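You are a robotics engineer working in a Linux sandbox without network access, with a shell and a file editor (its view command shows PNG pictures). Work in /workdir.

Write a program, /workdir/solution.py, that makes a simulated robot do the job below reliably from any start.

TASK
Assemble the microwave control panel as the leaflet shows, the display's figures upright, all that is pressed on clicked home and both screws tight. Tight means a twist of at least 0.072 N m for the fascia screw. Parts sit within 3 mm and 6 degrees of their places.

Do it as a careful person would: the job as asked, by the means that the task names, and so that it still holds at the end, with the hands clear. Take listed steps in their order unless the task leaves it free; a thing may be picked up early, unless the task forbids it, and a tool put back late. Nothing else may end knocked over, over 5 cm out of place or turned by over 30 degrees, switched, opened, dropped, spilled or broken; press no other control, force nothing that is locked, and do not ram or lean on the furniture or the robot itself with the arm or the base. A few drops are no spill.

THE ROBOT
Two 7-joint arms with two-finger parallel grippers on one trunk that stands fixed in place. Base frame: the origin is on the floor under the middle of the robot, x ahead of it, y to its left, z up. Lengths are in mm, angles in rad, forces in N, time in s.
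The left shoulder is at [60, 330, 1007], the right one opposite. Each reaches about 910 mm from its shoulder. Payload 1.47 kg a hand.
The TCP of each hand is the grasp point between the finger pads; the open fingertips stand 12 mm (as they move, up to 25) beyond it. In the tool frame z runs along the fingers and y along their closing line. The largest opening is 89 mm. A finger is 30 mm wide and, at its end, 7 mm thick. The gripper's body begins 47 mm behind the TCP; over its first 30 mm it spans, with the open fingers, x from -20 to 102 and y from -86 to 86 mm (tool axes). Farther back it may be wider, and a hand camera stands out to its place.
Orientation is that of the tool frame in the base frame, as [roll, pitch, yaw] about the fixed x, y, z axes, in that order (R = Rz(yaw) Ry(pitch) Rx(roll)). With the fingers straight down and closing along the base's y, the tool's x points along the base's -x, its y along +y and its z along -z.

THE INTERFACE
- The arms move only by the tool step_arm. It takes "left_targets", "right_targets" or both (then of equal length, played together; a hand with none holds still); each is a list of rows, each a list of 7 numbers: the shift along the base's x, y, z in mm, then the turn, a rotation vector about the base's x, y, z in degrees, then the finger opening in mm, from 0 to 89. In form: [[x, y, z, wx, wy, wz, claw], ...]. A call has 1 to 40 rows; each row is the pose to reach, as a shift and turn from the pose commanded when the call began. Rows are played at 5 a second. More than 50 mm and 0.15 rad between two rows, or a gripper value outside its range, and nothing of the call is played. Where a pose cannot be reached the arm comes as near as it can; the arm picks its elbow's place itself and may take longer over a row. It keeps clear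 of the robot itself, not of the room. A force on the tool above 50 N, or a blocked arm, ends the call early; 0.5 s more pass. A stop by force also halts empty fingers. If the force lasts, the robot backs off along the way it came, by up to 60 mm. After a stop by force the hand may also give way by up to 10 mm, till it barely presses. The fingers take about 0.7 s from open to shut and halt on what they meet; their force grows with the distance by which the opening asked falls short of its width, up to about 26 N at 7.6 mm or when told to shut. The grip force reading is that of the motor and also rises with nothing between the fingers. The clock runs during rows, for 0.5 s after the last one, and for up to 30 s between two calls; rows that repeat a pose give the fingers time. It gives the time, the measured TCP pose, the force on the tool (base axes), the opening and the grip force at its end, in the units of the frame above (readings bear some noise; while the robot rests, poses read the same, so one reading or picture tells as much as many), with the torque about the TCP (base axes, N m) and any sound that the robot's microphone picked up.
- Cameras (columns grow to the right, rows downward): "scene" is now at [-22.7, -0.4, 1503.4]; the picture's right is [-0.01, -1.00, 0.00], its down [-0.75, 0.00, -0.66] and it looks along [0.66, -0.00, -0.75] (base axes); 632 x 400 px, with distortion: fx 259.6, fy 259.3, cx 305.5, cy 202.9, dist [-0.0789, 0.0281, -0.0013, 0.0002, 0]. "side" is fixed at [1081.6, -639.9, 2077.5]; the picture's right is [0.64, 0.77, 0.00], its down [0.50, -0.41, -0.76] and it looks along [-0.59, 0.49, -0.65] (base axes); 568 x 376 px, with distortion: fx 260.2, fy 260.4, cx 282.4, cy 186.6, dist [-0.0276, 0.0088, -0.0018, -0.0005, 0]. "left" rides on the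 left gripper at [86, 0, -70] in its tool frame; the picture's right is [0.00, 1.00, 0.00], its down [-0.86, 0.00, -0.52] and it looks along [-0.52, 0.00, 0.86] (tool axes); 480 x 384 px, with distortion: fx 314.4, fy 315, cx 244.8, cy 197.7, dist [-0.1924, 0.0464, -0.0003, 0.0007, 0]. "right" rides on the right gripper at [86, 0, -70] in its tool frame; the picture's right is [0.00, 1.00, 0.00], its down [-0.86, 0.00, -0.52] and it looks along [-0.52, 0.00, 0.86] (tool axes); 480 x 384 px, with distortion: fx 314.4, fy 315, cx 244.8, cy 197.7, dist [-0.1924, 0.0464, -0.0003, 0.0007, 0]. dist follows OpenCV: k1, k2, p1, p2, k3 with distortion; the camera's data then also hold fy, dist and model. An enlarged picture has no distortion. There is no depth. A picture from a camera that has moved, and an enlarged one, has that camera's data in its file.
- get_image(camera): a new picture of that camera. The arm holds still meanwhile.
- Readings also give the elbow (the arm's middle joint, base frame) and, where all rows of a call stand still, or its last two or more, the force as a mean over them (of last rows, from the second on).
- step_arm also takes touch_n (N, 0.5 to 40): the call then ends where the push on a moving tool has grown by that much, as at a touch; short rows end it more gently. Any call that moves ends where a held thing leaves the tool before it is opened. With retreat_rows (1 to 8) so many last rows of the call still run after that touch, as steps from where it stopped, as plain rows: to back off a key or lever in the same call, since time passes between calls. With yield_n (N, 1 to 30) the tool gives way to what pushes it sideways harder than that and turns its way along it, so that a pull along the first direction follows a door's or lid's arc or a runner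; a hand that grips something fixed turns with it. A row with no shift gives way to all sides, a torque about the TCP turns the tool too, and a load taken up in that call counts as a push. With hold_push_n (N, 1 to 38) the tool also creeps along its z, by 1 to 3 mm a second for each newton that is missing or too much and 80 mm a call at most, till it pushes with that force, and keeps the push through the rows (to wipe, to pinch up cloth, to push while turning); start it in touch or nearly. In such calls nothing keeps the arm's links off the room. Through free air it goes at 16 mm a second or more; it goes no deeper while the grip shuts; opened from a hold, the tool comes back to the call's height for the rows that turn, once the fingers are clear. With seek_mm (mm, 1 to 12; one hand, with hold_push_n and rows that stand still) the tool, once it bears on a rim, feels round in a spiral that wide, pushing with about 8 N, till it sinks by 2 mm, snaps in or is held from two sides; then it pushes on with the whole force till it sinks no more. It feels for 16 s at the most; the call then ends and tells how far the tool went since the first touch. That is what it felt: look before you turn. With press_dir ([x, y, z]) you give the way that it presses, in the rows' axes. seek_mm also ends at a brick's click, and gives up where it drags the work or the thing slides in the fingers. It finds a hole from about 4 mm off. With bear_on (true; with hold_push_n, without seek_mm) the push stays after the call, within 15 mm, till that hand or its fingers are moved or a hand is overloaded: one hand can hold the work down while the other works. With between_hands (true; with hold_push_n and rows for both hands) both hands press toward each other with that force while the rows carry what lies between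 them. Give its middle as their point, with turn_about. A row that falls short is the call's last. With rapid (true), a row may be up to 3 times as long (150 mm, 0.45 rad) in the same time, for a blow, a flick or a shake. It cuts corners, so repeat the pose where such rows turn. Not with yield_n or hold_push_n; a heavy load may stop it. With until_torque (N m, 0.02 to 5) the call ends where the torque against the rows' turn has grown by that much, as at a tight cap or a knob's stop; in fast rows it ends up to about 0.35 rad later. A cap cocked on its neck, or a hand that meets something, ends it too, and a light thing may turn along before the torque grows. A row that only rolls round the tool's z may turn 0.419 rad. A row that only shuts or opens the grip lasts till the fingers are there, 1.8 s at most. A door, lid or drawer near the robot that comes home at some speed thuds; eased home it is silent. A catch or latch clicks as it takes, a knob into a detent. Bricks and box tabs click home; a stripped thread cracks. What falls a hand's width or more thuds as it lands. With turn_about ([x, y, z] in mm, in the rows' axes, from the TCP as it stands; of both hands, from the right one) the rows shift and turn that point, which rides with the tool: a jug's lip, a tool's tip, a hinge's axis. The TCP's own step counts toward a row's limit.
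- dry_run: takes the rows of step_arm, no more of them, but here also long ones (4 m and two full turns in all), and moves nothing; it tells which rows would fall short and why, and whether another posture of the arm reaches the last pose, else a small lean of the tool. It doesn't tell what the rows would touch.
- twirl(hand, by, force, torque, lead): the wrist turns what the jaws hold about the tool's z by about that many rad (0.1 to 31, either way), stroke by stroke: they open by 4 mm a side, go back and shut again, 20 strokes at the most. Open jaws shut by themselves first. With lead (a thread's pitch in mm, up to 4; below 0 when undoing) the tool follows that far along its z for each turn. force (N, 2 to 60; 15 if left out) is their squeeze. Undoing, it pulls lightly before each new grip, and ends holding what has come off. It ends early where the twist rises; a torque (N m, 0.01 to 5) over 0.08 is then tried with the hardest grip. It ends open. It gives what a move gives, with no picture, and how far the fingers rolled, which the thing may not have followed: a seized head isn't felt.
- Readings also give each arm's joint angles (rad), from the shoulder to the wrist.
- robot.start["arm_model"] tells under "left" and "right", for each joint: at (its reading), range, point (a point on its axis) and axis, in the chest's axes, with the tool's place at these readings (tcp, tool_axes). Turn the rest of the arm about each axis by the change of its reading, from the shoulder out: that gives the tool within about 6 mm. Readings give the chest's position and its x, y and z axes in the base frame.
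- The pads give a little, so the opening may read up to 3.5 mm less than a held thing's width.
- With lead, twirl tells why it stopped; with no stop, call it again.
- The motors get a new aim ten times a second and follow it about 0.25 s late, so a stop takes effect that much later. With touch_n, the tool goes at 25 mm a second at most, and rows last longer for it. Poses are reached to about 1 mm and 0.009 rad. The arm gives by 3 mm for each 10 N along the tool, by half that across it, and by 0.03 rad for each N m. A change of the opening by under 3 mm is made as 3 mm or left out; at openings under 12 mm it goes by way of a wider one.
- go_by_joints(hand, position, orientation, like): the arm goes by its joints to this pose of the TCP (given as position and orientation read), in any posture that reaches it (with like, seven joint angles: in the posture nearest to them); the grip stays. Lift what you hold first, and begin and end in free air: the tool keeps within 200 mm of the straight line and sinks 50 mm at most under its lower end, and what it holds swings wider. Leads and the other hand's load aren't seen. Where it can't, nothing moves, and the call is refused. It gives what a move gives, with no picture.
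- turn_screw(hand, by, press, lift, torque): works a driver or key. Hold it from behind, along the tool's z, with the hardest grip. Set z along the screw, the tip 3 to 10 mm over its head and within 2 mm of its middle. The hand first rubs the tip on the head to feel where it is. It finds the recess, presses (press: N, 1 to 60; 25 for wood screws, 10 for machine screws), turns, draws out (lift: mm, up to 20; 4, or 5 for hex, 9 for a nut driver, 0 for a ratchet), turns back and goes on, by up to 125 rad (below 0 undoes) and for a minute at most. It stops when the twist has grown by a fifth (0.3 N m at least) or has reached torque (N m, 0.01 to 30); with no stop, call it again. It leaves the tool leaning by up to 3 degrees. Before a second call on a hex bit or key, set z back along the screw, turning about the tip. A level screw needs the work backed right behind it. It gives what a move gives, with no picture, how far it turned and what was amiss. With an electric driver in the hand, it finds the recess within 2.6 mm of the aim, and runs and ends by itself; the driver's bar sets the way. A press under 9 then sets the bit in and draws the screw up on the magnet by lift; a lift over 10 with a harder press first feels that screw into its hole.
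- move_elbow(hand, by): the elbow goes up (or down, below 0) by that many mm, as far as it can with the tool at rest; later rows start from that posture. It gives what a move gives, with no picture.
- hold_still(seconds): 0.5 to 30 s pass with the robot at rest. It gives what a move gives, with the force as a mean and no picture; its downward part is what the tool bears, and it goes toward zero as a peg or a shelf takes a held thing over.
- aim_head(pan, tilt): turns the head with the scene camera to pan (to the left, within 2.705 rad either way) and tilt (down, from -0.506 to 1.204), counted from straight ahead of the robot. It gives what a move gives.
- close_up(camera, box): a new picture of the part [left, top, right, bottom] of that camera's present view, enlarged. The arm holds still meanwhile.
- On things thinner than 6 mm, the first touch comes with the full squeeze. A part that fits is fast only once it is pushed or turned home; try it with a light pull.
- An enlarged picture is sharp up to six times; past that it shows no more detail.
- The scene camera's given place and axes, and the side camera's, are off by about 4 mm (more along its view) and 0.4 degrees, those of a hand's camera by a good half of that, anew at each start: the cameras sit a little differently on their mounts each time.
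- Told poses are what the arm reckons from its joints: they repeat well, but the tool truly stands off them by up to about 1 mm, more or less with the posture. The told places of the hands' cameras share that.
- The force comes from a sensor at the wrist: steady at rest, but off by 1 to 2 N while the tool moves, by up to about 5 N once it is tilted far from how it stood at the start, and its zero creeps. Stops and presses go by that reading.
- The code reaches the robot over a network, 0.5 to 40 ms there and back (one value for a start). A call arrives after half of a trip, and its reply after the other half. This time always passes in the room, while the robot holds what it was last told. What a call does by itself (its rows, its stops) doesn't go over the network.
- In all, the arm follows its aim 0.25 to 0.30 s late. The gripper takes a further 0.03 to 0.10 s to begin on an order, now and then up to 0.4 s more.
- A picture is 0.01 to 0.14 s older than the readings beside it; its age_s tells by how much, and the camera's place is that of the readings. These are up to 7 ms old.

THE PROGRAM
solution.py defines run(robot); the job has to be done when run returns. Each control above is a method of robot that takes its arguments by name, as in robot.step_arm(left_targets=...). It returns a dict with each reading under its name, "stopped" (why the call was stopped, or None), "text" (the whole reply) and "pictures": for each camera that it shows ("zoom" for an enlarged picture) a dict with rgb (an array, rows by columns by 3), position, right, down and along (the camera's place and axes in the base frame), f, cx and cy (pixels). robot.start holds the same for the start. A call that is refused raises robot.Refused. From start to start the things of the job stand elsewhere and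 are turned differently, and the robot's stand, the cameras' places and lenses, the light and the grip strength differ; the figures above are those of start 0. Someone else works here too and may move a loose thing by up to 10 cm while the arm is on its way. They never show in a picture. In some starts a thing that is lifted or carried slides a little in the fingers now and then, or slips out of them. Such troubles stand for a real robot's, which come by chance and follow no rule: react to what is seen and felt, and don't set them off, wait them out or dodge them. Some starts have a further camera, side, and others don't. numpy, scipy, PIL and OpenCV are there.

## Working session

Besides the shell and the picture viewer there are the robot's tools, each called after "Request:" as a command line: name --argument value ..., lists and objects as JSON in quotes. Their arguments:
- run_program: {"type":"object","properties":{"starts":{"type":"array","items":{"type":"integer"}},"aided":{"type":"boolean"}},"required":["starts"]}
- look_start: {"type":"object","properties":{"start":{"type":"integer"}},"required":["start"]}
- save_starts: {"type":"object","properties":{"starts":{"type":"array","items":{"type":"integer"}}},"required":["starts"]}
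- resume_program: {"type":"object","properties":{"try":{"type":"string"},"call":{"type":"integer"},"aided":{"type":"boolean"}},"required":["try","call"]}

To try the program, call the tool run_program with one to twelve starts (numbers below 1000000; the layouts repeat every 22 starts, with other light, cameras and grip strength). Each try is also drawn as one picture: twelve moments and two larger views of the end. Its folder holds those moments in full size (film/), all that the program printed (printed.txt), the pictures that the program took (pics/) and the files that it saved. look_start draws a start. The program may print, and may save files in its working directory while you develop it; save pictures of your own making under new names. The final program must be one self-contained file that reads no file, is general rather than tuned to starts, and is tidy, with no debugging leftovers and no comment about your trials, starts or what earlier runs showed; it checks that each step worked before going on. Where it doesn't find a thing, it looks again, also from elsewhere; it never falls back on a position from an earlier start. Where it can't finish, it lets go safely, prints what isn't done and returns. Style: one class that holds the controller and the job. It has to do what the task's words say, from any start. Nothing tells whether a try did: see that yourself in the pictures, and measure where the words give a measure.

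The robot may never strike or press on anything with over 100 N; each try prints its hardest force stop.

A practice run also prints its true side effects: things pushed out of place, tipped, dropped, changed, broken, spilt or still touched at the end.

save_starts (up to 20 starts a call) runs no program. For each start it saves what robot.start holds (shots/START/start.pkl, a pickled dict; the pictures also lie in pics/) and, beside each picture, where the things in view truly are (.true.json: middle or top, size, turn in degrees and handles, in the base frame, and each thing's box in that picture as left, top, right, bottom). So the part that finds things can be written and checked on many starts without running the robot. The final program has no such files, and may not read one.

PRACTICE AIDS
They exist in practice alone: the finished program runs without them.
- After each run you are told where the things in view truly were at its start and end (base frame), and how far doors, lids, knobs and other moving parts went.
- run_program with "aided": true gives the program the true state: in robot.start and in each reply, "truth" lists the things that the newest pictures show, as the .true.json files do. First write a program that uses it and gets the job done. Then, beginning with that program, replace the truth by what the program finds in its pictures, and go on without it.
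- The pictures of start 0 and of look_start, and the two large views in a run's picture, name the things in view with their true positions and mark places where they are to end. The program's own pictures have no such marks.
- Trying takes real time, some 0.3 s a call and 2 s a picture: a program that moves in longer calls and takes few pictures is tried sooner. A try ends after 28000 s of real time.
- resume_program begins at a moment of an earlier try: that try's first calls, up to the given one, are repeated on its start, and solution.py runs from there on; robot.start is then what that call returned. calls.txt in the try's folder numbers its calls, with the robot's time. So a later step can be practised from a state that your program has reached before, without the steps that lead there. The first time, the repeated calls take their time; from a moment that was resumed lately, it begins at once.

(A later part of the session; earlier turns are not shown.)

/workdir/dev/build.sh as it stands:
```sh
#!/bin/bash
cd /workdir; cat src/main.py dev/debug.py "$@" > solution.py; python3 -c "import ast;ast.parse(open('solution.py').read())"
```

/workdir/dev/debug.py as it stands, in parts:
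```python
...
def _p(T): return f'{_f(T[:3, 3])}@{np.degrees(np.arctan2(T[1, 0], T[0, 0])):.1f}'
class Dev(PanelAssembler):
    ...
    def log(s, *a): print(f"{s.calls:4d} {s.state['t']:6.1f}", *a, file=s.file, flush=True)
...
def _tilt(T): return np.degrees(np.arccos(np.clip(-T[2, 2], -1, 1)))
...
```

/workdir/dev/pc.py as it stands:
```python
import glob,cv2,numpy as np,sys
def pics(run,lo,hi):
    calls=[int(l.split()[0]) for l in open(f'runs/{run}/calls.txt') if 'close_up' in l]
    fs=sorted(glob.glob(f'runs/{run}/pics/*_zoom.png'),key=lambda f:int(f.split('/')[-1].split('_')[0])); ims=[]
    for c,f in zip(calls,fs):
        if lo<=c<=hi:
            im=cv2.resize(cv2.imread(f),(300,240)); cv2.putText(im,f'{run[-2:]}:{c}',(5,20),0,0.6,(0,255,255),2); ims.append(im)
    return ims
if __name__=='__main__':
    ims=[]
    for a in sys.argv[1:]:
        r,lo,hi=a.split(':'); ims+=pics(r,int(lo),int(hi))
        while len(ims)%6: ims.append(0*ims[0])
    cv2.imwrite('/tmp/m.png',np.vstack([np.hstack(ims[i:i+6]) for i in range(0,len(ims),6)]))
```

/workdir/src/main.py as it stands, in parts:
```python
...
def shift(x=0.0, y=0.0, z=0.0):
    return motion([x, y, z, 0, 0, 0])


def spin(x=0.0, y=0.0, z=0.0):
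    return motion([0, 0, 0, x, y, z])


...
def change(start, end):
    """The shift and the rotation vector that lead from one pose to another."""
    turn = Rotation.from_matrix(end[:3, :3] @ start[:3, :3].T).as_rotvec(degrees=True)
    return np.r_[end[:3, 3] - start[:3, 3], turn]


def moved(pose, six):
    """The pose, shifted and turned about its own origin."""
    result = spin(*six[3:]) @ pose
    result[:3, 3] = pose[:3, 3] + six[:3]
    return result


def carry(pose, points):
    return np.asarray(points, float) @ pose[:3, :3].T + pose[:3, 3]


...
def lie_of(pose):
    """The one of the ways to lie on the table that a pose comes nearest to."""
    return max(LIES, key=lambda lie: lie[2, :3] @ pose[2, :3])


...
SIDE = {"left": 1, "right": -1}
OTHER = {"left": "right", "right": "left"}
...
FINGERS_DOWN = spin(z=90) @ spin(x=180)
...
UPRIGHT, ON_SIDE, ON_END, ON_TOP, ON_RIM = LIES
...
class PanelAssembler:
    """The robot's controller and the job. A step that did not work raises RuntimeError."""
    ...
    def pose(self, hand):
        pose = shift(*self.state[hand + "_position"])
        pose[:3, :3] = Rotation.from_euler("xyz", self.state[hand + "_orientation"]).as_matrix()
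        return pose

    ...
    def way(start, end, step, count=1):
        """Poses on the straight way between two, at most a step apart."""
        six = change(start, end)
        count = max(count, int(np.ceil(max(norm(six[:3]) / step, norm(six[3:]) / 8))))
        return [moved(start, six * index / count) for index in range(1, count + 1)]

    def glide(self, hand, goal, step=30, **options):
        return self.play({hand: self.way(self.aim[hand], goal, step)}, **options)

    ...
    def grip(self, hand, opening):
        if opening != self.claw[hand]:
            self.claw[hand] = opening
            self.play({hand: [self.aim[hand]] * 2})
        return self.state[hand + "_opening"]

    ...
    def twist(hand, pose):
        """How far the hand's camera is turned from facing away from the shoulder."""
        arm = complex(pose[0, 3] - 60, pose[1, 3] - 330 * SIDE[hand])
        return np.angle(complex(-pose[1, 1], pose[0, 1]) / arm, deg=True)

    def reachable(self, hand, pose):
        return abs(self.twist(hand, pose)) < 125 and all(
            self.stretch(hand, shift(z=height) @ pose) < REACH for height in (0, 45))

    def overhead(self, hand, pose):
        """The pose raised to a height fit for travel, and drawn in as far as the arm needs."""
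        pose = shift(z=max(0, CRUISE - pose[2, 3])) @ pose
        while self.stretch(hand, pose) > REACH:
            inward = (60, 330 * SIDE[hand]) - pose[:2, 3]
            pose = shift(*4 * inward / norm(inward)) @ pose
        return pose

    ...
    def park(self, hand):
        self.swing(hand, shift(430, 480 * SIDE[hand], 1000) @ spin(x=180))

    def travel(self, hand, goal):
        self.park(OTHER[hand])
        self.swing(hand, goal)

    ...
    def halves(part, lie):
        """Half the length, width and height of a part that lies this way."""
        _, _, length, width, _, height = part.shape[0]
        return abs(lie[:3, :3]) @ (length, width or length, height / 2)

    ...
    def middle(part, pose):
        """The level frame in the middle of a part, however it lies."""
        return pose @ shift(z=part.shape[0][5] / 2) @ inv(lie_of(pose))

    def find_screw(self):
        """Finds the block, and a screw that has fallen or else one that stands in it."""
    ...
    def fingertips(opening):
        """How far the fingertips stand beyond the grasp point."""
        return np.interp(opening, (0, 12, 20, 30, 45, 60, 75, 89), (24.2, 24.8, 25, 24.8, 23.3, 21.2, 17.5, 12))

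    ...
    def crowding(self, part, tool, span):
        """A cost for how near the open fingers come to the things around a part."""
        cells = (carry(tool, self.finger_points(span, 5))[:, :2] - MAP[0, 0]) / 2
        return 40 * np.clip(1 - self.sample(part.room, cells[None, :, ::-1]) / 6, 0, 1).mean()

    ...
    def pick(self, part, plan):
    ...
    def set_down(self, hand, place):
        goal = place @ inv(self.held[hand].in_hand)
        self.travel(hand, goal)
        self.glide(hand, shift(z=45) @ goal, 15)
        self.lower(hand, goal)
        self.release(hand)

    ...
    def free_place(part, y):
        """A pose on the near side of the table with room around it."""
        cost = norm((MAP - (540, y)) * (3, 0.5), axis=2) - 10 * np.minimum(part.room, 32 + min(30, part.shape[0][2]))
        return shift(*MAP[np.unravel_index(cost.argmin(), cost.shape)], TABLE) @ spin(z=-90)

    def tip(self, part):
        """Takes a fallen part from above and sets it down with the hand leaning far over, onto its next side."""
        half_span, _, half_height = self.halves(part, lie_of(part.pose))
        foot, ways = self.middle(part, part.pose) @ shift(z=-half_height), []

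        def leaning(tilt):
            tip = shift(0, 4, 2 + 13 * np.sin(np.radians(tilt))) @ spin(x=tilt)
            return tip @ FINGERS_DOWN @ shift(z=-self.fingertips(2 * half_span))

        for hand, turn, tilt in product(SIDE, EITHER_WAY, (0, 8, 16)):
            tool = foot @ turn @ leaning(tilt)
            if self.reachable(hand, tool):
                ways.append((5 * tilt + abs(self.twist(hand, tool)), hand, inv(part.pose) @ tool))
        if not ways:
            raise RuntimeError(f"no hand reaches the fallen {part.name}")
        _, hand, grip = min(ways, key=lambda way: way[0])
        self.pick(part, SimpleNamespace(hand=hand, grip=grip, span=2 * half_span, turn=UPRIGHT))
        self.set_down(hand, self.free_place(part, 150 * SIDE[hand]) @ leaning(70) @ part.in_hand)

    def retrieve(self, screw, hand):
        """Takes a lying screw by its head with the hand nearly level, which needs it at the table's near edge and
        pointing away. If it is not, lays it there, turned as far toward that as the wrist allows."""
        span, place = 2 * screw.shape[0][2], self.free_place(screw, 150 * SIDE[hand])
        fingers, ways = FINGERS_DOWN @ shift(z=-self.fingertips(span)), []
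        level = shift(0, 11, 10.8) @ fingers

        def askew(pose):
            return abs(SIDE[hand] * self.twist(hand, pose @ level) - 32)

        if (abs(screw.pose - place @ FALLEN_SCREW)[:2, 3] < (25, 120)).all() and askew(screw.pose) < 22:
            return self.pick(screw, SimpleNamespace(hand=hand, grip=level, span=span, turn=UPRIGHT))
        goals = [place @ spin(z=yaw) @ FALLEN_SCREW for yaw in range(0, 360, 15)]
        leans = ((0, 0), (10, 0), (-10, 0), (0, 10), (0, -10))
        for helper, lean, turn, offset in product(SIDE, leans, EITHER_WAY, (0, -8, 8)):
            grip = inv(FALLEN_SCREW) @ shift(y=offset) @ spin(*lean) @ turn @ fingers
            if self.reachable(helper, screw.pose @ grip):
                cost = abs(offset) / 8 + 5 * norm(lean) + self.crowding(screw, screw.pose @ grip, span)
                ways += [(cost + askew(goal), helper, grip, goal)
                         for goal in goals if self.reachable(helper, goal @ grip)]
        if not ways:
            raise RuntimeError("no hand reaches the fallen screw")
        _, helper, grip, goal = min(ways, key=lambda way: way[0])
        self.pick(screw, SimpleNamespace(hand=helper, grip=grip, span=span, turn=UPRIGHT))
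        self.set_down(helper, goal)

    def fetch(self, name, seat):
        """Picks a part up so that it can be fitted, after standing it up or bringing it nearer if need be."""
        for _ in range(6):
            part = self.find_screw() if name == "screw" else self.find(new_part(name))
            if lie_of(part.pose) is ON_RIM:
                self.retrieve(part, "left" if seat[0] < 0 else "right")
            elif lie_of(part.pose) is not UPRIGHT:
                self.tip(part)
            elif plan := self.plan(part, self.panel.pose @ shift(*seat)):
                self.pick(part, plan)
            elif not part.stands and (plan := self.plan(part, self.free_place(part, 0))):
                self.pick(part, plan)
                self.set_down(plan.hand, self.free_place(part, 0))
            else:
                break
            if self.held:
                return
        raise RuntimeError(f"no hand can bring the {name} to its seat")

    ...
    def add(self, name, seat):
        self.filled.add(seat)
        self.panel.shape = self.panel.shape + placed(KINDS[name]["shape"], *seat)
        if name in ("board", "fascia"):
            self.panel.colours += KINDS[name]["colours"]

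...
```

```bash
cd /workdir; cat dev/offseat.py; grep -v " m[0-9][0-9][0-9] " runs/091_start12/log.txt | tail -42 | cut -c1-200; cat runs/070_start21/printed.txt | head -5 | cut -c1-150
```

```text
def run(robot):
    d = Dev(robot); insert = d.insert
    todo = {(103, 12, 17.6), (30, 11, 17.6), BUTTON_SEATS[2], KNOB_SEATS[1]}
    def fake(seat):
        if seat not in todo: return insert(seat)
        todo.remove(seat); name = d.names[seat]; d.fetch(name, seat); (h, part), = d.held.items()
        goal = d.panel.pose @ shift(seat[0], -62, 30) @ inv(part.in_hand)
        d.travel(h, goal); d.glide(h, goal, 10); d.release(h); d.add(name, seat); d.clicked = False; print('dropped', name)
    d.insert = fake
    try: d.run()
    except SystemExit: pass
  78  103.5 STEP 3 click a display on
  84  109.2   legibility 0.68
  84  109.2   legibility 0.24
  84  109.2   find display [605.2 334.3 740.0]@-102.6 TRUE display module [607.0 334.0 751.0]@-103.0 tilt 0 z [740.0, 763.0]
  84  109.2   plan left tilt 0 grip [0.0 0.0 27.9]@-0.0 twist -103/-74
  93  121.4   grip 24.0 27.9
  95  122.5   measure_held [606.6 333.9 739.8]@-102.4 tilt 0.3 TRUE display module [607.0 334.0 752.0]@-103.0 tilt 1 z [740.0, 764.0]
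 104  132.2   measure_held [640.2 128.7 804.2]@-92.8 tilt 0.0 TRUE display module [641.0 129.0 816.0]@-93.0 tilt 1 z [804.0, 828.0]
 106  137.4   lower err [0.2 0.1 6.3 0.0 -0.0 0.2] F [-0.1 0.2 0.7]
 109  141.2       hold 16 [-1.2 1.0 15.5]
 109  141.2       HEARD snap
 110  143.7   push 16 err [-0.9 0.3 0.3 0.2 -0.4 0.2] F [2.8 -1.5 1.3]
 112  146.1 CHECKPOINT real 141
 112  146.1 STEP 4 click a buzzer on
 118  152.0   find buzzer [761.3 307.7 740.0]@-90.0 TRUE buzzer [763.0 308.0 747.0]@-76.0 tilt 0 z [740.0, 754.0]
 118  152.0   plan left tilt 0 grip [-2.1 7.7 27.8]@105.0 twist 2/44
 127  165.9   grip 14.1 28.2
 129  166.9   measure_held [761.6 307.2 739.1]@-104.9 tilt 0.0 TRUE buzzer [763.0 308.0 747.0]@-76.0 tilt 1 z [740.0, 754.0]
 135  176.0   plan_press left tilt 0 [103.0 12.0 55.3]@60.0
 136  178.1   grip 0.0 22.5
 145  190.6   lower err [-0.3 0.1 -4.8 -0.0 0.1 -0.1] F [0.0 0.1 0.4]
 156  199.3   find housing [635.0 59.3 740.0]@-92.9 TRUE panel housing [637.0 59.0 759.0]@-93.0 tilt 0 z [740.0, 779.0]
 160  206.5   inspect_small buzzer lie 2 q 0.89 [571.9 -57.4 746.9] TRUE buzzer [573.0 -57.0 747.0]@11.0 tilt 90 z [739.0, 756.0]
 160  206.5   find buzzer [570.6 -50.8 746.9]@56.0 TRUE buzzer [573.0 -57.0 747.0]@11.0 tilt 90 z [739.0, 756.0]
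 168  218.8   FAIL tip RuntimeError('the fingers met something over the buzzer')
 177  227.6   find housing [634.6 59.0 740.0]@-92.9 TRUE panel housing [637.0 59.0 759.0]@-93.0 tilt 0 z [740.0, 779.0]
 181  234.1   inspect_small buzzer lie 1 q 0.88 [571.5 -58.0 746.9] TRUE buzzer [573.0 -57.0 747.0]@11.0 tilt 90 z [739.0, 756.0]
 181  234.1   find buzzer [570.2 -51.4 746.9]@11.0 TRUE buzzer [573.0 -57.0 747.0]@11.0 tilt 90 z [739.0, 756.0]
 189  245.7   FAIL tip RuntimeError('the fingers met something over the buzzer')
 198  253.8   find housing [634.6 59.1 740.0]@-92.9 TRUE panel housing [637.0 59.0 759.0]@-93.0 tilt 0 z [740.0, 779.0]
 202  261.4   inspect_small buzzer lie 1 q 0.90 [572.1 -57.4 746.9] TRUE buzzer [573.0 -57.0 747.0]@11.0 tilt 90 z [739.0, 756.0]
 202  261.4   find buzzer [570.8 -50.7 746.9]@11.2 TRUE buzzer [573.0 -57.0 747.0]@11.0 tilt 90 z [739.0, 756.0]
 210  273.1   FAIL tip RuntimeError('the fingers met something over the buzzer')
 219  281.1   find housing [634.8 59.4 740.0]@-92.9 TRUE panel housing [637.0 59.0 759.0]@-93.0 tilt 0 z [740.0, 779.0]
 223  287.6   inspect_small buzzer lie 2 q 0.88 [572.3 -57.4 746.9] TRUE buzzer [573.0 -57.0 747.0]@11.0 tilt 90 z [739.0, 756.0]
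 223  287.6   find buzzer [571.1 -50.7 746.9]@56.0 TRUE buzzer [573.0 -57.0 747.0]@11.0 tilt 90 z [739.0, 756.0]
 231  299.0   FAIL tip RuntimeError('the fingers met something over the buzzer')
 240  307.2   find housing [634.8 59.2 740.0]@-93.0 TRUE panel housing [637.0 59.0 759.0]@-93.0 tilt 0 z [740.0, 779.0]
 244  312.6   inspect_small buzzer lie 1 q 0.90 [571.8 -57.7 746.9] TRUE buzzer [573.0 -57.0 747.0]@11.0 tilt 90 z [739.0, 756.0]
 244  312.6   find buzzer [570.5 -51.0 746.9]@11.1 TRUE buzzer [573.0 -57.0 747.0]@11.0 tilt 90 z [739.0, 756.0]
 252  325.5   FAIL tip RuntimeError('the fingers met something over the buzzer')
 252  325.5 CHECKPOINT real 299
Try 1 to click a buzzer home failed: the buzzer is not on its seat.
Try 2 to click a buzzer home failed: the buzzer is not on its seat.
Try 3 to click a buzzer home failed: the buzzer is not on its seat.
Try 4 to click a buzzer home failed: the buzzer is not on its seat.
Try 5 to click a buzzer home failed: the buzzer is not on its seat.
```

```bash
cd /workdir; python3 - <<'E'
s=open('src/main.py').read()
old=s[s.index('    def tip(self, part):'):s.index('    def retrieve(self, screw, hand):')]
new='''    def tip(self, part):
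        """Takes a fallen part from above and sets it down with the hand leaning far over, onto its next side.
        One that lies too near other things for that grip is only moved to a free place."""
        *spans, height = 2 * self.halves(part, lie_of(part.pose))
        foot, ways = self.middle(part, part.pose) @ shift(z=-height / 2), []

        def leaning(tilt, offset, span):
            tip = shift(0, offset, 2 + 13 * np.sin(np.radians(tilt))) @ spin(x=tilt)
            return tip @ FINGERS_DOWN @ shift(z=-self.fingertips(span))

        for hand, turn, tilt, offset in product(SIDE, range(0, 360, 90), (0, 8, 16), (4, -10, 10)):
            span, tips = spans[turn // 90 % 2], turn % 180 == 0 and offset == 4
            tool = foot @ spin(z=turn) @ leaning(tilt, offset, span)
            if self.reachable(hand, tool):
                cost = self.crowding(part, tool, span) + tilt / 12 + abs(self.twist(hand, tool)) / 60
                ways.append((cost + 4 * (not tips) + abs(offset) / 8, leaning(70 if tips else tilt, offset, span),
                             SimpleNamespace(hand=hand, grip=inv(part.pose) @ tool, span=span, turn=UPRIGHT)))
        if not ways:
            raise RuntimeError(f"no hand reaches the fallen {part.name}")
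        _, lean, plan = min(ways, key=lambda way: way[0])
        self.pick(part, plan)
        self.set_down(plan.hand, self.free_place(part, 150 * SIDE[plan.hand]) @ lean @ part.in_hand)

'''
s=s.replace(old,new)
s=s.replace('''        for _ in range(6):
            part = self.find_screw()''','''        for _ in range(7):
            part = self.find_screw()''')
open('src/main.py','w').write(s)
E
ls runs/091_start12/*.pkl; sed -n 140,160p runs/091_start12/calls.txt; cat dev/fresh.py
cat >> dev/debug.py <<'E'
_pick = PanelAssembler.pick
def _pk(s, part, plan):
    if lie_of(part.pose) is not UPRIGHT: s.log('  pick fallen', plan.hand, plan.span, _p(part.pose @ plan.grip), f'tilt {_tilt(part.pose @ plan.grip):.0f} crowd {s.crowding(part, part.pose @ plan.grip, plan.span):.1f}')
    return _pick(s, part, plan)
Dev.pick = _pk
E
```

```text
runs/091_start12/cp112.pkl
runs/091_start12/cp252.pkl
runs/091_start12/cp45.pkl
runs/091_start12/cp78.pkl
140 181.4 s close_up
141 183.8 s step_arm
142 184.8 s hold_still
143 184.9 s close_up
144 188.5 s step_arm
145 190.6 s step_arm
146 191.7 s hold_still
147 191.7 s close_up
148 193.9 s step_arm
149 194.7 s step_arm
150 196.7 s go_by_joints
151 198.3 s step_arm
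152 199.3 s hold_still
153 199.4 s close_up
154 202.0 s close_up
155 202.1 s close_up
156 202.1 s close_up
157 205.4 s go_by_joints
158 206.5 s hold_still
159 206.5 s close_up
160 206.7 s close_up
def fresh(robot):
    pics = {h: robot.get_image(camera=h)['pictures'][h] for h in SIDE}
    robot.start['pictures'] = pics
    import glob
    robot.start.setdefault('arm_model', pickle.load(open(sorted(glob.glob('/workdir/runs/078_start15/cp*.pkl'))[0], 'rb'))['model'])
    return Dev(robot)
STOP = 3
def run(robot):
    d = fresh(robot); d.fallen.add('board')
    try: d.run()
    except SystemExit: pass
```

```bash
cd /workdir; cat > dev/dropway.py <<'E'
def run(robot):
    d = Dev(robot); fetch = d.fetch; done = set()
    rng = np.random.default_rng(int(abs(robot.start['left_position'][0]) * 10) + SEED)
    def fake(name, seat):
        fetch(name, seat)
        if seat in done or name in ('board', 'screw'): return
        done.add(seat); (h, part), = d.held.items()
        d.park(OTHER[h])
        a = d.overhead(h, d.aim[h]); b = d.overhead(h, d.panel.pose @ shift(*seat) @ inv(part.in_hand))
        f = rng.uniform(0, 0.7); p = moved(a, change(a, b) * f)
        for _ in range(20):
            if abs(carry(inv(d.panel.pose), (p @ part.in_hand)[:3, 3])[:2] / (190, 50)).max() > 1: break
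            f *= 0.9; p = moved(a, change(a, b) * f)
        d.travel(h, p); d.glide(h, moved(d.aim[h], np.r_[0, 0, -rng.uniform(0, 50), rng.normal(0, 6, 3)]))
        print('dropped', name, round(f, 2)); d.log('DROP', name, f, _p(d.pose(h) @ part.in_hand))
        d.held.pop(h); d.grip(h, part.span + 12); d.fallen.add(name)
        raise RuntimeError('dropped')
    d.fetch = fake
    try: d.run()
    except SystemExit: pass
SEED = 1
E
dev/build.sh dev/dropway.py
```

```text
(no output)
```

Request:
run_program --starts '[12,3,16,20]' --aided true

```text
start 12: the program ran to its end; ended at 412 s after 364 calls; force stops 0; side effects: none; picture: runs/093_start12/film.png
truly, at the start (base frame, mm): panel housing middle [637.0, 59.0, 759.0], turned -93.0 degrees; panel circuit board middle [747.0, 68.0, 768.0], turned -87.0 degrees; panel fascia middle [862.0, 84.0, 755.0], turned -87.0 degrees; display module middle [607.0, 334.0, 751.0], turned -103.0 degrees; plug-in relay middle [562.0, 171.0, 748.0], turned -68.0 degrees; plug-in relay middle [643.0, 275.0, 748.0], turned -62.0 degrees; buzzer middle [763.0, 308.0, 747.0], turned -76.0 degrees; blue panel button middle [691.0, -273.0, 746.0], turned -99.0 degrees; yellow panel button middle [539.0, -201.0, 746.0], turned -60.0 degrees; white panel button middle [552.0, -258.0, 746.0], turned -102.0 degrees; red panel button middle [665.0, -206.0, 746.0], turned -90.0 degrees; green panel button middle [624.0, -157.0, 746.0], turned -123.0 degrees; panel knob middle [726.0, 262.0, 748.0], turned -74.0 degrees; panel knob middle [781.0, 375.0, 748.0], turned -109.0 degrees; board rest middle [747.0, 68.0, 745.0], turned -87.0 degrees
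truly, at the end (base frame, mm): panel housing middle [637.0, 59.0, 759.0], turned -93.0 degrees; panel circuit board middle [637.0, 59.0, 774.0], turned -93.0 degrees; panel fascia middle [862.0, 84.0, 755.0], turned -87.0 degrees; display module middle [585.0, 239.0, 768.0], turned -58.0 degrees; plug-in relay middle [562.0, 171.0, 748.0], turned -68.0 degrees; plug-in relay middle [643.0, 275.0, 748.0], turned -62.0 degrees; buzzer middle [763.0, 308.0, 747.0], turned -76.0 degrees; white panel button middle [552.0, -258.0, 746.0], turned -102.0 degrees; panel knob middle [726.0, 262.0, 748.0], turned -74.0 degrees; panel knob middle [781.0, 375.0, 748.0], turned -109.0 degrees
dropped display 0.4
Try 1 to click a display on failed: dropped.
Try 2 to click a display on failed: no hand reaches the fallen display.
Try 3 to click a display on failed: no hand reaches the fallen display.
Try 4 to click a display on failed: no hand reaches the fallen display.
Try 5 to click a display on failed: no hand reaches the fallen display.
Try 6 to click a display on failed: no hand reaches the fallen display.
Not done: click a display on, click a buzzer on, click a relay on, click a relay on, fit the fascia, set the left screw in, set the right screw in, tighten the left screw, tighten the right screw, read the buttons' colours, click button 1 on, click button 2 on, click button 3 on, click button 4 on, click button 5 on, click knob 1 on, click knob 2 on.

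start 3: the program ran to its end; ended at 741 s after 527 calls; force stops 0; side effects: none; picture: runs/093_start3/film.png
truly, at the start (base frame, mm): panel housing middle [611.0, 50.0, 759.0], turned -90.0 degrees; panel circuit board middle [749.0, 17.0, 768.0], turned -89.0 degrees; panel fascia middle [832.0, -16.0, 755.0], turned -86.0 degrees; display module middle [643.0, 307.0, 751.0], turned -116.0 degrees; plug-in relay middle [783.0, 197.0, 748.0], turned -71.0 degrees; plug-in relay middle [633.0, 391.0, 748.0], turned -59.0 degrees; buzzer middle [715.0, 407.0, 747.0], turned -118.0 degrees; blue panel button middle [575.0, -203.0, 746.0], turned -80.0 degrees; yellow panel button middle [542.0, -155.0, 746.0], turned -72.0 degrees; white panel button middle [525.0, -214.0, 746.0], turned -115.0 degrees; red panel button middle [693.0, -98.0, 746.0], turned -67.0 degrees; green panel button middle [559.0, -250.0, 746.0], turned -73.0 degrees; panel knob middle [730.0, 234.0, 748.0], turned -76.0 degrees; panel knob middle [858.0, 368.0, 748.0], turned -123.0 degrees; fascia screw middle [734.0, -177.0, 757.0], turned -82.0 degrees; fascia screw middle [738.0, -212.0, 757.0], turned -82.0 degrees
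truly, at the end (base frame, mm): panel housing middle [611.0, 50.0, 759.0], turned -90.0 degrees; panel circuit board middle [610.0, 50.0, 774.0], turned -90.0 degrees; panel fascia middle [832.0, -16.0, 755.0], turned -86.0 degrees; display module middle [611.0, 120.0, 769.0], turned -90.0 degrees; plug-in relay middle [621.0, 20.0, 767.0], turned -90.0 degrees; plug-in relay middle [557.0, 77.0, 748.0], turned 141.0 degrees; buzzer middle [622.0, -53.0, 765.0], turned -87.0 degrees; blue panel button middle [575.0, -203.0, 746.0], turned -80.0 degrees; yellow panel button middle [542.0, -155.0, 746.0], turned -72.0 degrees; white panel button middle [525.0, -214.0, 746.0], turned -115.0 degrees; red panel button middle [693.0, -98.0, 746.0], turned -67.0 degrees; panel knob middle [730.0, 234.0, 748.0], turned -76.0 degrees; panel knob middle [858.0, 368.0, 748.0], turned -123.0 degrees; fascia screw middle [734.0, -177.0, 757.0], turned -82.0 degrees; fascia screw middle [738.0, -212.0, 757.0], turned -82.0 degrees; purple screwdriver middle [746.0, -317.0, 755.0], turned 5.0 degrees
dropped display 0.26
Try 1 to click a display on failed: dropped.
Try 2 to click a display on failed: it is not where it was seen.
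dropped buzzer 0.5
Try 1 to click a buzzer on failed: dropped.
dropped relay 0.39
Try 1 to click a relay on failed: dropped.
dropped relay 0.34
Try 1 to click a relay on failed: dropped.
Try 2 to click a relay on failed: the fingers met something over the relay.
Try 3 to click a relay on failed: the fingers met something over the relay.
Try 4 to click a relay on failed: the fingers met something over the relay.
Try 5 to click a relay on failed: the fingers met something over the relay.
Try 6 to click a relay on failed: the fingers met something over the relay.
Not done: click a relay on, fit the fascia, set the left screw in, set the right screw in, tighten the left screw, tighten the right screw, read the buttons' colours, click button 1 on, click button 2 on, click button 3 on, click button 4 on, click button 5 on, click knob 1 on, click knob 2 on.

start 16: the program ran to its end; ended at 625 s after 461 calls; force stops 0; side effects: none; picture: runs/093_start16/film.png
truly, at the start (base frame, mm): panel housing middle [605.0, 22.0, 759.0], turned -98.0 degrees; panel circuit board middle [720.0, 94.0, 768.0], turned -90.0 degrees; panel fascia middle [823.0, -22.0, 755.0], turned -87.0 degrees; display module middle [605.0, 311.0, 751.0], turned -105.0 degrees; plug-in relay middle [776.0, 247.0, 748.0], turned -79.0 degrees; plug-in relay middle [716.0, 330.0, 748.0], turned -97.0 degrees; buzzer middle [723.0, 417.0, 747.0], turned -73.0 degrees; blue panel button middle [778.0, -245.0, 746.0], turned -107.0 degrees; yellow panel button middle [521.0, -108.0, 746.0], turned -74.0 degrees; white panel button middle [665.0, -329.0, 746.0], turned -114.0 degrees; red panel button middle [568.0, -196.0, 746.0], turned -101.0 degrees; green panel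 button middle [524.0, -193.0, 746.0], turned -111.0 degrees; panel knob middle [648.0, 238.0, 748.0], turned -101.0 degrees; panel knob middle [813.0, 379.0, 748.0], turned -82.0 degrees; fascia screw middle [739.0, -149.0, 757.0], turned -117.0 degrees; fascia screw middle [723.0, -181.0, 757.0], turned -117.0 degrees
truly, at the end (base frame, mm): panel housing middle [605.0, 22.0, 759.0], turned -98.0 degrees; panel circuit board middle [605.0, 22.0, 774.0], turned -98.0 degrees; panel fascia middle [823.0, -22.0, 755.0], turned -87.0 degrees; display module middle [614.0, 91.0, 769.0], turned -98.0 degrees; plug-in relay middle [612.0, -9.0, 767.0], turned -98.0 degrees; plug-in relay middle [627.0, 220.0, 748.0], turned -150.0 degrees; buzzer middle [603.0, -82.0, 765.0], turned -10.0 degrees; blue panel button middle [778.0, -245.0, 746.0], turned -107.0 degrees; yellow panel button middle [521.0, -108.0, 746.0], turned -74.0 degrees; white panel button middle [665.0, -329.0, 746.0], turned -114.0 degrees; red panel button middle [568.0, -196.0, 746.0], turned -101.0 degrees; green panel button middle [524.0, -193.0, 746.0], turned -111.0 degrees; panel knob middle [651.0, 243.0, 748.0], turned -103.0 degrees; panel knob middle [813.0, 379.0, 748.0], turned -82.0 degrees; fascia screw middle [739.0, -149.0, 757.0], turned -117.0 degrees; fascia screw middle [723.0, -181.0, 757.0], turned -117.0 degrees
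dropped display 0.39
Try 1 to click a display on failed: dropped.
dropped buzzer 0.4
Try 1 to click a buzzer on failed: dropped.
dropped relay 0.36
Try 1 to click a relay on failed: dropped.
Try 2 to click a relay on failed: the fingers met something over the relay.
Try 3 to click a relay on failed: the fingers met something over the relay.
Try 1 to click a relay on failed: the fingers met something over the relay.
Try 2 to click a relay on failed: the fingers met something over the relay.
Try 3 to click a relay on failed: the fingers met something over the relay.
Try 4 to click a relay on failed: the fingers met something over the relay.
Try 5 to click a relay on failed: the fingers met something over the relay.
Try 6 to click a relay on failed: the fingers met something over the relay.
Not done: click a relay on, fit the fascia, set the left screw in, set the right screw in, tighten the left screw, tighten the right screw, read the buttons' colours, click button 1 on, click button 2 on, click button 3 on, click button 4 on, click button 5 on, click knob 1 on, click knob 2 on.

start 20: the program ran to its end; ended at 686 s after 487 calls; force stops 0; side effects: none; picture: runs/093_start20/film.png
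truly, at the start (base frame, mm): panel housing middle [600.0, 37.0, 759.0], turned -78.0 degrees; panel circuit board middle [739.0, 58.0, 768.0], turned -98.0 degrees; panel fascia middle [836.0, 84.0, 755.0], turned -94.0 degrees; display module middle [638.0, 307.0, 751.0], turned -109.0 degrees; plug-in relay middle [741.0, 241.0, 748.0], turned -69.0 degrees; plug-in relay middle [574.0, 272.0, 748.0], turned -80.0 degrees; buzzer middle [722.0, 398.0, 747.0], turned -114.0 degrees; blue panel button middle [696.0, -129.0, 746.0], turned -87.0 degrees; yellow panel button middle [738.0, -131.0, 746.0], turned -94.0 degrees; white panel button middle [707.0, -289.0, 746.0], turned -115.0 degrees; red panel button middle [614.0, -208.0, 746.0], turned -94.0 degrees; green panel button middle [616.0, -255.0, 746.0], turned -90.0 degrees; panel knob middle [709.0, 326.0, 748.0], turned -56.0 degrees; panel knob middle [782.0, 292.0, 748.0], turned -57.0 degrees; fascia screw middle [729.0, -189.0, 757.0], turned -120.0 degrees; fascia screw middle [711.0, -220.0, 757.0], turned -120.0 degrees
truly, at the end (base frame, mm): panel housing middle [600.0, 37.0, 759.0], turned -78.0 degrees; panel circuit board middle [600.0, 37.0, 774.0], turned -78.0 degrees; panel fascia middle [836.0, 84.0, 755.0], turned -94.0 degrees; display module middle [586.0, 106.0, 770.0], turned -79.0 degrees; plug-in relay middle [741.0, 241.0, 748.0], turned -69.0 degrees; plug-in relay middle [574.0, 272.0, 748.0], turned -80.0 degrees; buzzer middle [536.0, 246.0, 747.0], turned -2.0 degrees; blue panel button middle [696.0, -129.0, 746.0], turned -87.0 degrees; yellow panel button middle [738.0, -131.0, 746.0], turned -94.0 degrees; white panel button middle [707.0, -289.0, 746.0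], turned -115.0 degrees; red panel button middle [614.0, -208.0, 746.0], turned -94.0 degrees; panel knob middle [709.0, 326.0, 748.0], turned -56.0 degrees; panel knob middle [782.0, 292.0, 748.0], turned -57.0 degrees; fascia screw middle [729.0, -189.0, 757.0], turned -120.0 degrees; fascia screw middle [711.0, -220.0, 757.0], turned -120.0 degrees; purple screwdriver middle [741.0, -362.0, 755.0], turned 6.0 degrees
dropped display 0.29
Try 1 to click a display on failed: dropped.
Try 2 to click a display on failed: it is not where it was seen.
dropped buzzer 0.14
Try 1 to click a buzzer on failed: dropped.
Try 2 to click a buzzer on failed: the buzzer does not sit right in the fingers.
Try 3 to click a buzzer on failed: the buzzer does not sit right in the fingers.
Try 4 to click a buzzer on failed: the hand did not get to its place.
Try 5 to click a buzzer on failed: the buzzer does not sit right in the fingers.
Try 6 to click a buzzer on failed: the hand did not get to its place.
Not done: click a buzzer on, click a relay on, click a relay on, fit the fascia, set the left screw in, set the right screw in, tighten the left screw, tighten the right screw, read the buttons' colours, click button 1 on, click button 2 on, click button 3 on, click button 4 on, click button 5 on, click knob 1 on, click knob 2 on.
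```

```bash
cd /workdir; show(){ grep -v " m[0-9][0-9][0-9] \|find housing\|peg_br\|legib\|CHECK\|hold \|HEARD snap" runs/$1/log.txt | awk -v n=$2 '/DROP/{c++} c>=n' | head -$3 | cut -c1-175; echo; }; show 093_start12 1 14; show 093_start3 4 12; show 093_start16 3 14; show 093_start20 2 22
```

```text
  99  137.4 DROP display 0.4019673711463963 [621.9 251.4 808.5]@-93.9
 113  155.2   inspect_small display lie 1 q 0.36 [855.4 241.3 751.9] TRUE display module [585.0 239.0 768.0]@-58.0 tilt 90 z [740.0, 796.0]
 114  155.2   inspect_small display lie 0 q 0.33 [873.7 -79.5 751.3] TRUE display module [585.0 239.0 768.0]@-58.0 tilt 90 z [740.0, 796.0]
 115  155.2   inspect_small display lie 0 q 0.00 [951.9 146.9 751.3] TRUE display module [585.0 239.0 768.0]@-58.0 tilt 90 z [740.0, 796.0]
 119  159.9   inspect_small display lie 2 q 0.32 [588.0 234.5 767.9] TRUE display module [585.0 239.0 768.0]@-58.0 tilt 90 z [740.0, 796.0]
 120  159.9   inspect_small display lie 0 q 0.38 [793.6 -295.2 751.3] TRUE display module [585.0 239.0 768.0]@-58.0 tilt 90 z [740.0, 796.0]
 121  159.9   inspect_small display lie 0 q 0.32 [857.3 245.8 751.3] TRUE display module [585.0 239.0 768.0]@-58.0 tilt 90 z [740.0, 796.0]
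 126  166.7   inspect_small display lie 2 q 0.30 [787.7 -304.1 767.9] TRUE display module [585.0 239.0 768.0]@-58.0 tilt 90 z [740.0, 796.0]
 127  166.7   inspect_small display lie 1 q 0.34 [875.3 -73.3 751.9] TRUE display module [585.0 239.0 768.0]@-58.0 tilt 90 z [740.0, 796.0]
 128  166.7   inspect_small display lie 0 q 0.00 [936.0 -218.0 751.3] TRUE display module [585.0 239.0 768.0]@-58.0 tilt 90 z [740.0, 796.0]
 132  171.4   inspect_small display lie 1 q 0.31 [593.2 238.3 751.9] TRUE display module [585.0 239.0 768.0]@-58.0 tilt 90 z [740.0, 796.0]
 133  171.4   inspect_small display lie 0 q 0.38 [792.9 -302.6 751.3] TRUE display module [585.0 239.0 768.0]@-58.0 tilt 90 z [740.0, 796.0]
 134  171.4   inspect_small display lie 1 q 0.31 [857.0 246.9 751.9] TRUE display module [585.0 239.0 768.0]@-58.0 tilt 90 z [740.0, 796.0]
 139  179.1   inspect_small display lie 0 q 0.30 [873.3 -78.9 751.3] TRUE display module [585.0 239.0 768.0]@-58.0 tilt 90 z [740.0, 796.0]

 418  574.1 DROP relay 0.3384064865866104 [557.3 76.8 817.3]@-41.6
 432  591.9   inspect_small relay lie 0 q 0.97 [556.8 76.8 748.2] TRUE plug-in relay [557.0 77.0 748.0]@141.0 tilt 0 z [740.0, 757.0]
 432  591.9   find relay [556.8 76.8 740.0]@-38.7 TRUE plug-in relay [557.0 77.0 748.0]@141.0 tilt 0 z [740.0, 757.0]
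 432  591.9   plan left tilt 0 grip [-0.0 8.0 28.0]@90.0 twist -101/31
 453  624.8   inspect_small relay lie 0 q 0.97 [556.8 76.9 748.2] TRUE plug-in relay [557.0 77.0 748.0]@141.0 tilt 0 z [740.0, 757.0]
 453  624.8   find relay [556.8 76.9 740.0]@-38.6 TRUE plug-in relay [557.0 77.0 748.0]@141.0 tilt 0 z [740.0, 757.0]
 453  624.8   plan left tilt 0 grip [-0.0 8.0 28.0]@90.0 twist -101/31
 474  657.3   inspect_small relay lie 0 q 0.97 [556.6 76.6 748.2] TRUE plug-in relay [557.0 77.0 748.0]@141.0 tilt 0 z [740.0, 757.0]
 474  657.3   find relay [556.6 76.6 740.0]@-38.7 TRUE plug-in relay [557.0 77.0 748.0]@141.0 tilt 0 z [740.0, 757.0]
 474  657.3   plan left tilt 0 grip [-0.0 8.0 28.0]@90.0 twist -101/31
 495  688.8   inspect_small relay lie 0 q 0.97 [557.1 77.1 748.2] TRUE plug-in relay [557.0 77.0 748.0]@141.0 tilt 0 z [740.0, 757.0]
 495  688.8   find relay [557.1 77.1 740.0]@-38.6 TRUE plug-in relay [557.0 77.0 748.0]@141.0 tilt 0 z [740.0, 757.0]

 241  326.1 DROP relay 0.3595326316399426 [672.8 207.9 823.8]@-89.3
 242  327.2       HEARD thud
 255  341.3   inspect_small relay lie 3 q 0.81 [625.7 220.0 748.2] TRUE plug-in relay [627.0 220.0 748.0]@-150.0 tilt 180 z [740.0, 757.0]
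 255  341.3   find relay [625.7 220.0 756.5]@30.5 TRUE plug-in relay [627.0 220.0 748.0]@-150.0 tilt 180 z [740.0, 757.0]
 255  341.3   pick fallen left 13.800000000000002 [629.2 222.0 766.8]@30.5 tilt 0 crowd 4.9
 263  353.5   FAIL tip RuntimeError('the fingers met something over the relay')
 276  369.5   inspect_small relay lie 3 q 0.86 [625.7 220.6 748.2] TRUE plug-in relay [627.0 220.0 748.0]@-150.0 tilt 180 z [740.0, 757.0]
 276  369.5   find relay [625.7 220.6 756.5]@30.6 TRUE plug-in relay [627.0 220.0 748.0]@-150.0 tilt 180 z [740.0, 757.0]
 276  369.5   pick fallen left 13.800000000000002 [629.1 222.6 766.8]@30.6 tilt 0 crowd 4.8
 284  381.5   FAIL tip RuntimeError('the fingers met something over the relay')
 297  397.9   inspect_small relay lie 0 q 0.97 [774.0 247.3 748.2] TRUE plug-in relay [776.0 247.0 748.0]@-79.0 tilt 0 z [740.0, 757.0]
 297  397.9   find relay [774.0 247.3 740.0]@-79.5 TRUE plug-in relay [776.0 247.0 748.0]@-79.0 tilt 0 z [740.0, 757.0]
 297  397.9   plan left tilt 4 grip [-0.0 -1.7 28.8]@90.0 twist 17/24
 306  412.1   grip 20.0 27.8

 183  244.4 DROP buzzer 0.13710922292804606 [712.6 331.8 831.4]@-115.0
 197  260.5   inspect_small buzzer lie 3 q 0.86 [746.4 344.5 746.8] TRUE buzzer [745.0 345.0 747.0]@-16.0 tilt 180 z [740.0, 754.0]
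 197  260.5   find buzzer [746.4 344.5 753.5]@-90.0 TRUE buzzer [745.0 345.0 747.0]@-16.0 tilt 180 z [740.0, 754.0]
 197  260.5   pick fallen left 13.8 [750.4 344.5 766.8]@0.0 tilt 0 crowd 0.0
 206  273.3   grip 14.0 27.7
 208  274.4   measure_held [744.4 345.4 752.8]@-90.0 tilt 178.3 TRUE buzzer [745.0 346.0 747.0]@-16.0 tilt 180 z [740.0, 754.0]
 214  288.3   lower err [0.0 0.0 -0.7 -0.1 0.1 -0.1] F [-0.3 0.7 -0.2]
 216  290.6   tip done
 222  298.3   inspect_small buzzer lie 2 q 0.73 [531.4 245.2 746.9] TRUE buzzer [531.0 245.0 747.0]@-90.0 tilt 90 z [739.0, 755.0]
 222  298.3   find buzzer [531.5 251.9 746.9]@44.4 TRUE buzzer [531.0 245.0 747.0]@-90.0 tilt 90 z [739.0, 755.0]
 222  298.3   pick fallen left 13.8 [531.4 241.2 766.8]@-90.6 tilt 0 crowd 0.0
 231  310.3   grip 14.0 28.1
 233  311.3   measure_held [533.0 251.4 745.5]@86.1 tilt 89.7 TRUE buzzer [532.0 245.0 749.0]@-101.0 tilt 90 z [741.0, 756.0]
 240  327.5   lower err [-0.1 -0.2 -0.6 0.1 -0.1 0.2] F [-0.3 0.5 -0.1]
 242  329.8   tip done
 248  337.4   inspect_small buzzer lie 2 q 0.85 [529.7 242.9 746.9] TRUE buzzer [529.0 244.0 747.0]@-179.0 tilt 90 z [739.0, 755.0]
 248  337.4   find buzzer [536.4 242.9 746.9]@-44.8 TRUE buzzer [529.0 244.0 747.0]@-179.0 tilt 90 z [739.0, 755.0]
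 248  337.4   pick fallen left 13.8 [533.7 242.9 766.8]@0.2 tilt 0 crowd 0.0
 257  349.9   grip 14.4 28.0
 259  350.9   measure_held [536.4 244.1 748.3]@3.6 tilt 89.3 TRUE buzzer [529.0 245.0 747.0]@-176.0 tilt 90 z [739.0, 755.0]
 265  364.4   lower err [-0.1 -0.4 -0.3 -0.2 0.2 0.2] F [-0.1 0.7 -0.6]
 267  366.7   tip done
```

```bash
cd /workdir; show(){ grep -v "find housing\|peg_br\|legib\|CHECK\|hold \|HEARD snap\|inspect_long" runs/$1/log.txt | awk -v a=$2 -v b=$3 '$1>=a && $1<=b' | grep -v "m[0-9]* lying" | cut -c1-175; echo; }; show 093_start20 268 345 | head -40;  show 093_start12 140 175 | grep -v "q 0.[0-3]" | head
```

```text
 273  374.4     m109 inspect_small q=0.12 [537.3 244.4 753.5]@0.0 d [0.1 0.0 0.0 0.0 0.0 0.0]
 273  374.4   inspect_small buzzer lie 1 q 0.83 [534.8 243.4 746.9] TRUE buzzer [534.0 245.0 747.0]@-180.0 tilt 90 z [739.0, 755.0]
 273  374.4   find buzzer [541.5 243.4 746.9]@-90.1 TRUE buzzer [534.0 245.0 747.0]@-180.0 tilt 90 z [739.0, 755.0]
 273  374.4   pick fallen left 13.8 [538.8 243.4 766.8]@-0.1 tilt 0 crowd 0.0
 280  383.3     m114 locate q=0.49 [542.5 244.5 746.6]@-88.0 d [1.0 1.1 -0.3 0.0 0.0 2.1]
 280  383.3     m115 locate q=0.49 [542.2 244.4 744.2]@-88.3 d [0.7 0.9 -0.2 0.0 0.0 1.8]
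 280  383.3     m116 locate q=0.59 [543.7 244.5 750.4]@-92.1 d [2.2 1.1 1.0 -0.0 0.0 -2.0]
 280  383.3     m117 locate q=0.34 [543.9 244.5 750.7]@-92.1 d [0.2 -0.0 0.2 0.0 0.0 0.0]
 282  387.0   grip 14.0 28.1
 284  388.0     m118 measure_held q=0.24 [543.8 244.6 751.3]@-92.1 d [-0.1 -0.0 0.8 0.0 0.1 0.0] [0.24]
 284  388.0   FAIL measure_held RuntimeError('the buzzer does not sit right in the fingers')
 284  388.0   FAIL tip RuntimeError('the buzzer does not sit right in the fingers')
 290  398.8   lower err [0.2 -0.6 -1.4 -0.0 -0.0 -0.0] F [-0.4 0.7 0.4]
 304  415.8     m126 inspect_small q=0.15 [536.7 244.4 753.5]@0.0 d [-0.4 0.0 0.0 0.0 0.0 0.0]
 304  415.8   inspect_small buzzer lie 1 q 0.79 [536.8 244.6 746.9] TRUE buzzer [536.0 245.0 747.0]@178.0 tilt 90 z [739.0, 755.0]
 304  415.8   find buzzer [537.1 251.4 746.9]@-2.5 TRUE buzzer [536.0 245.0 747.0]@178.0 tilt 90 z [739.0, 755.0]
 304  415.8   pick fallen left 13.8 [536.7 240.6 766.8]@-92.5 tilt 0 crowd 0.0
 311  424.1     m131 locate q=0.75 [537.0 251.5 746.4]@-2.8 d [-0.2 0.2 -0.5 -0.0 -0.0 -0.3]
 311  424.1     m132 locate q=0.76 [537.0 251.6 746.3]@-2.8 d [-0.2 0.2 1.9 -0.0 -0.0 -0.4]
 311  424.1     m133 locate q=0.76 [537.0 251.5 746.5]@-2.8 d [-0.1 0.1 -2.9 0.0 -0.0 -0.3]
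 311  424.1     m134 locate q=0.67 [537.0 251.0 746.9]@-2.8 d [-0.0 -0.4 0.4 0.0 0.0 0.0]
 313  427.8   grip 14.0 28.1
 315  428.9     m135 measure_held q=0.68 [537.1 251.4 747.4]@-2.8 d [0.2 -0.1 0.7 1.8 -0.1 0.0] [0.68]
 315  428.9   measure_held [537.1 251.4 747.4]@-2.8 tilt 91.8 TRUE buzzer [536.0 245.0 748.0]@178.0 tilt 90 z [740.0, 755.0]
 322  445.1   lower err [-0.2 0.0 -0.6 -0.2 -0.0 -0.1] F [-0.2 0.5 -0.7]
 324  448.1   tip done
 330  456.7     m138 inspect_small q=0.65 [530.5 244.2 753.5]@0.0 d [0.1 -0.2 0.0 0.0 0.0 0.0]
 330  456.7   inspect_small buzzer lie 3 q 0.78 [530.4 244.4 746.8] TRUE buzzer [530.0 245.0 747.0]@-4.0 tilt 180 z [740.0, 754.0]
 330  456.7   find buzzer [530.4 244.4 753.5]@0.0 TRUE buzzer [530.0 245.0 747.0]@-4.0 tilt 180 z [740.0, 754.0]
 330  456.7   pick fallen left 13.8 [530.4 240.4 766.8]@-90.0 tilt 0 crowd 0.0
 337  465.1     m143 locate q=0.91 [530.4 244.8 753.1]@0.0 d [-0.0 0.4 -0.4 0.0 0.0 0.0]
 337  465.1     m144 locate q=0.91 [530.3 244.8 753.0]@-0.0 d [-0.1 0.4 2.0 0.0 0.0 -0.0]
 337  465.1     m145 locate q=0.91 [530.4 244.8 753.2]@-0.0 d [-0.0 0.3 -2.8 0.0 0.0 -0.0]
 337  465.1     m146 locate q=0.93 [530.4 244.6 753.2]@-0.0 d [0.0 -0.2 0.1 0.0 0.0 0.0]
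 339  468.8   grip 14.0 27.7
 341  469.8     m147 measure_held q=0.84 [530.6 245.2 753.3]@-0.0 d [0.2 0.5 0.0 -1.6 -0.0 -0.0] [0.84]
 341  469.8   measure_held [530.6 245.2 753.3]@-0.0 tilt 178.4 TRUE buzzer [530.0 245.0 747.0]@-4.0 tilt 180 z [740.0, 754.0]

 140  179.1     m090 inspect_small q=0.00 [855.7 241.6 762.6]@-176.7 d [-0.0 0.0 0.0 0.0 0.0 0.0]
 141  179.1     m094 inspect_small q=0.00 [547.8 7.4 762.6]@-104.0 d [0.0 0.0 0.0 0.0 0.0 0.0]
 146  185.5     m098 inspect_small q=0.00 [783.7 -293.6 762.6]@-17.5 d [0.0 0.0 0.0 0.0 0.0 0.0]
 147  185.5     m102 inspect_small q=0.01 [874.4 -69.4 762.6]@-176.9 d [0.0 0.1 0.0 0.0 0.0 0.0]
 148  185.5     m106 inspect_small q=0.00 [551.4 -108.0 762.6]@-76.0 d [0.0 0.0 0.0 0.0 0.0 0.0]
 153  191.5     m110 inspect_small q=0.01 [855.5 239.2 762.6]@-177.6 d [0.0 -0.1 0.0 0.0 0.0 0.0]
 153  191.5   inspect_small display lie 1 q 0.50 [857.3 239.4 751.9] TRUE display module [585.0 239.0 768.0]@-58.0 tilt 90 z [740.0, 796.0]
 153  191.5   find display [858.0 228.2 751.9]@-176.8 TRUE display module [585.0 239.0 768.0]@-58.0 tilt 90 z [740.0, 796.0]
 153  191.5   FAIL tip RuntimeError('no hand reaches the fallen display')
 165  208.3     m119 inspect_small q=0.00 [874.0 -80.3 762.6]@-177.0 d [0.0 -0.0 0.0 0.0 0.0 0.0]
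```

```bash
cd /workdir; python3 dev/pc.py 093_start20:222:260 093_start12:119:119 093_start16:255:262 093_start3:432:440; python3 -c "
import cv2; im=cv2.imread('/tmp/m.png'); print(im.shape); cv2.imwrite('/tmp/m.png', cv2.resize(im,None,fx=0.8,fy=0.8,interpolation=cv2.INTER_AREA))"
```

```text
(1200, 1800, 3)
```

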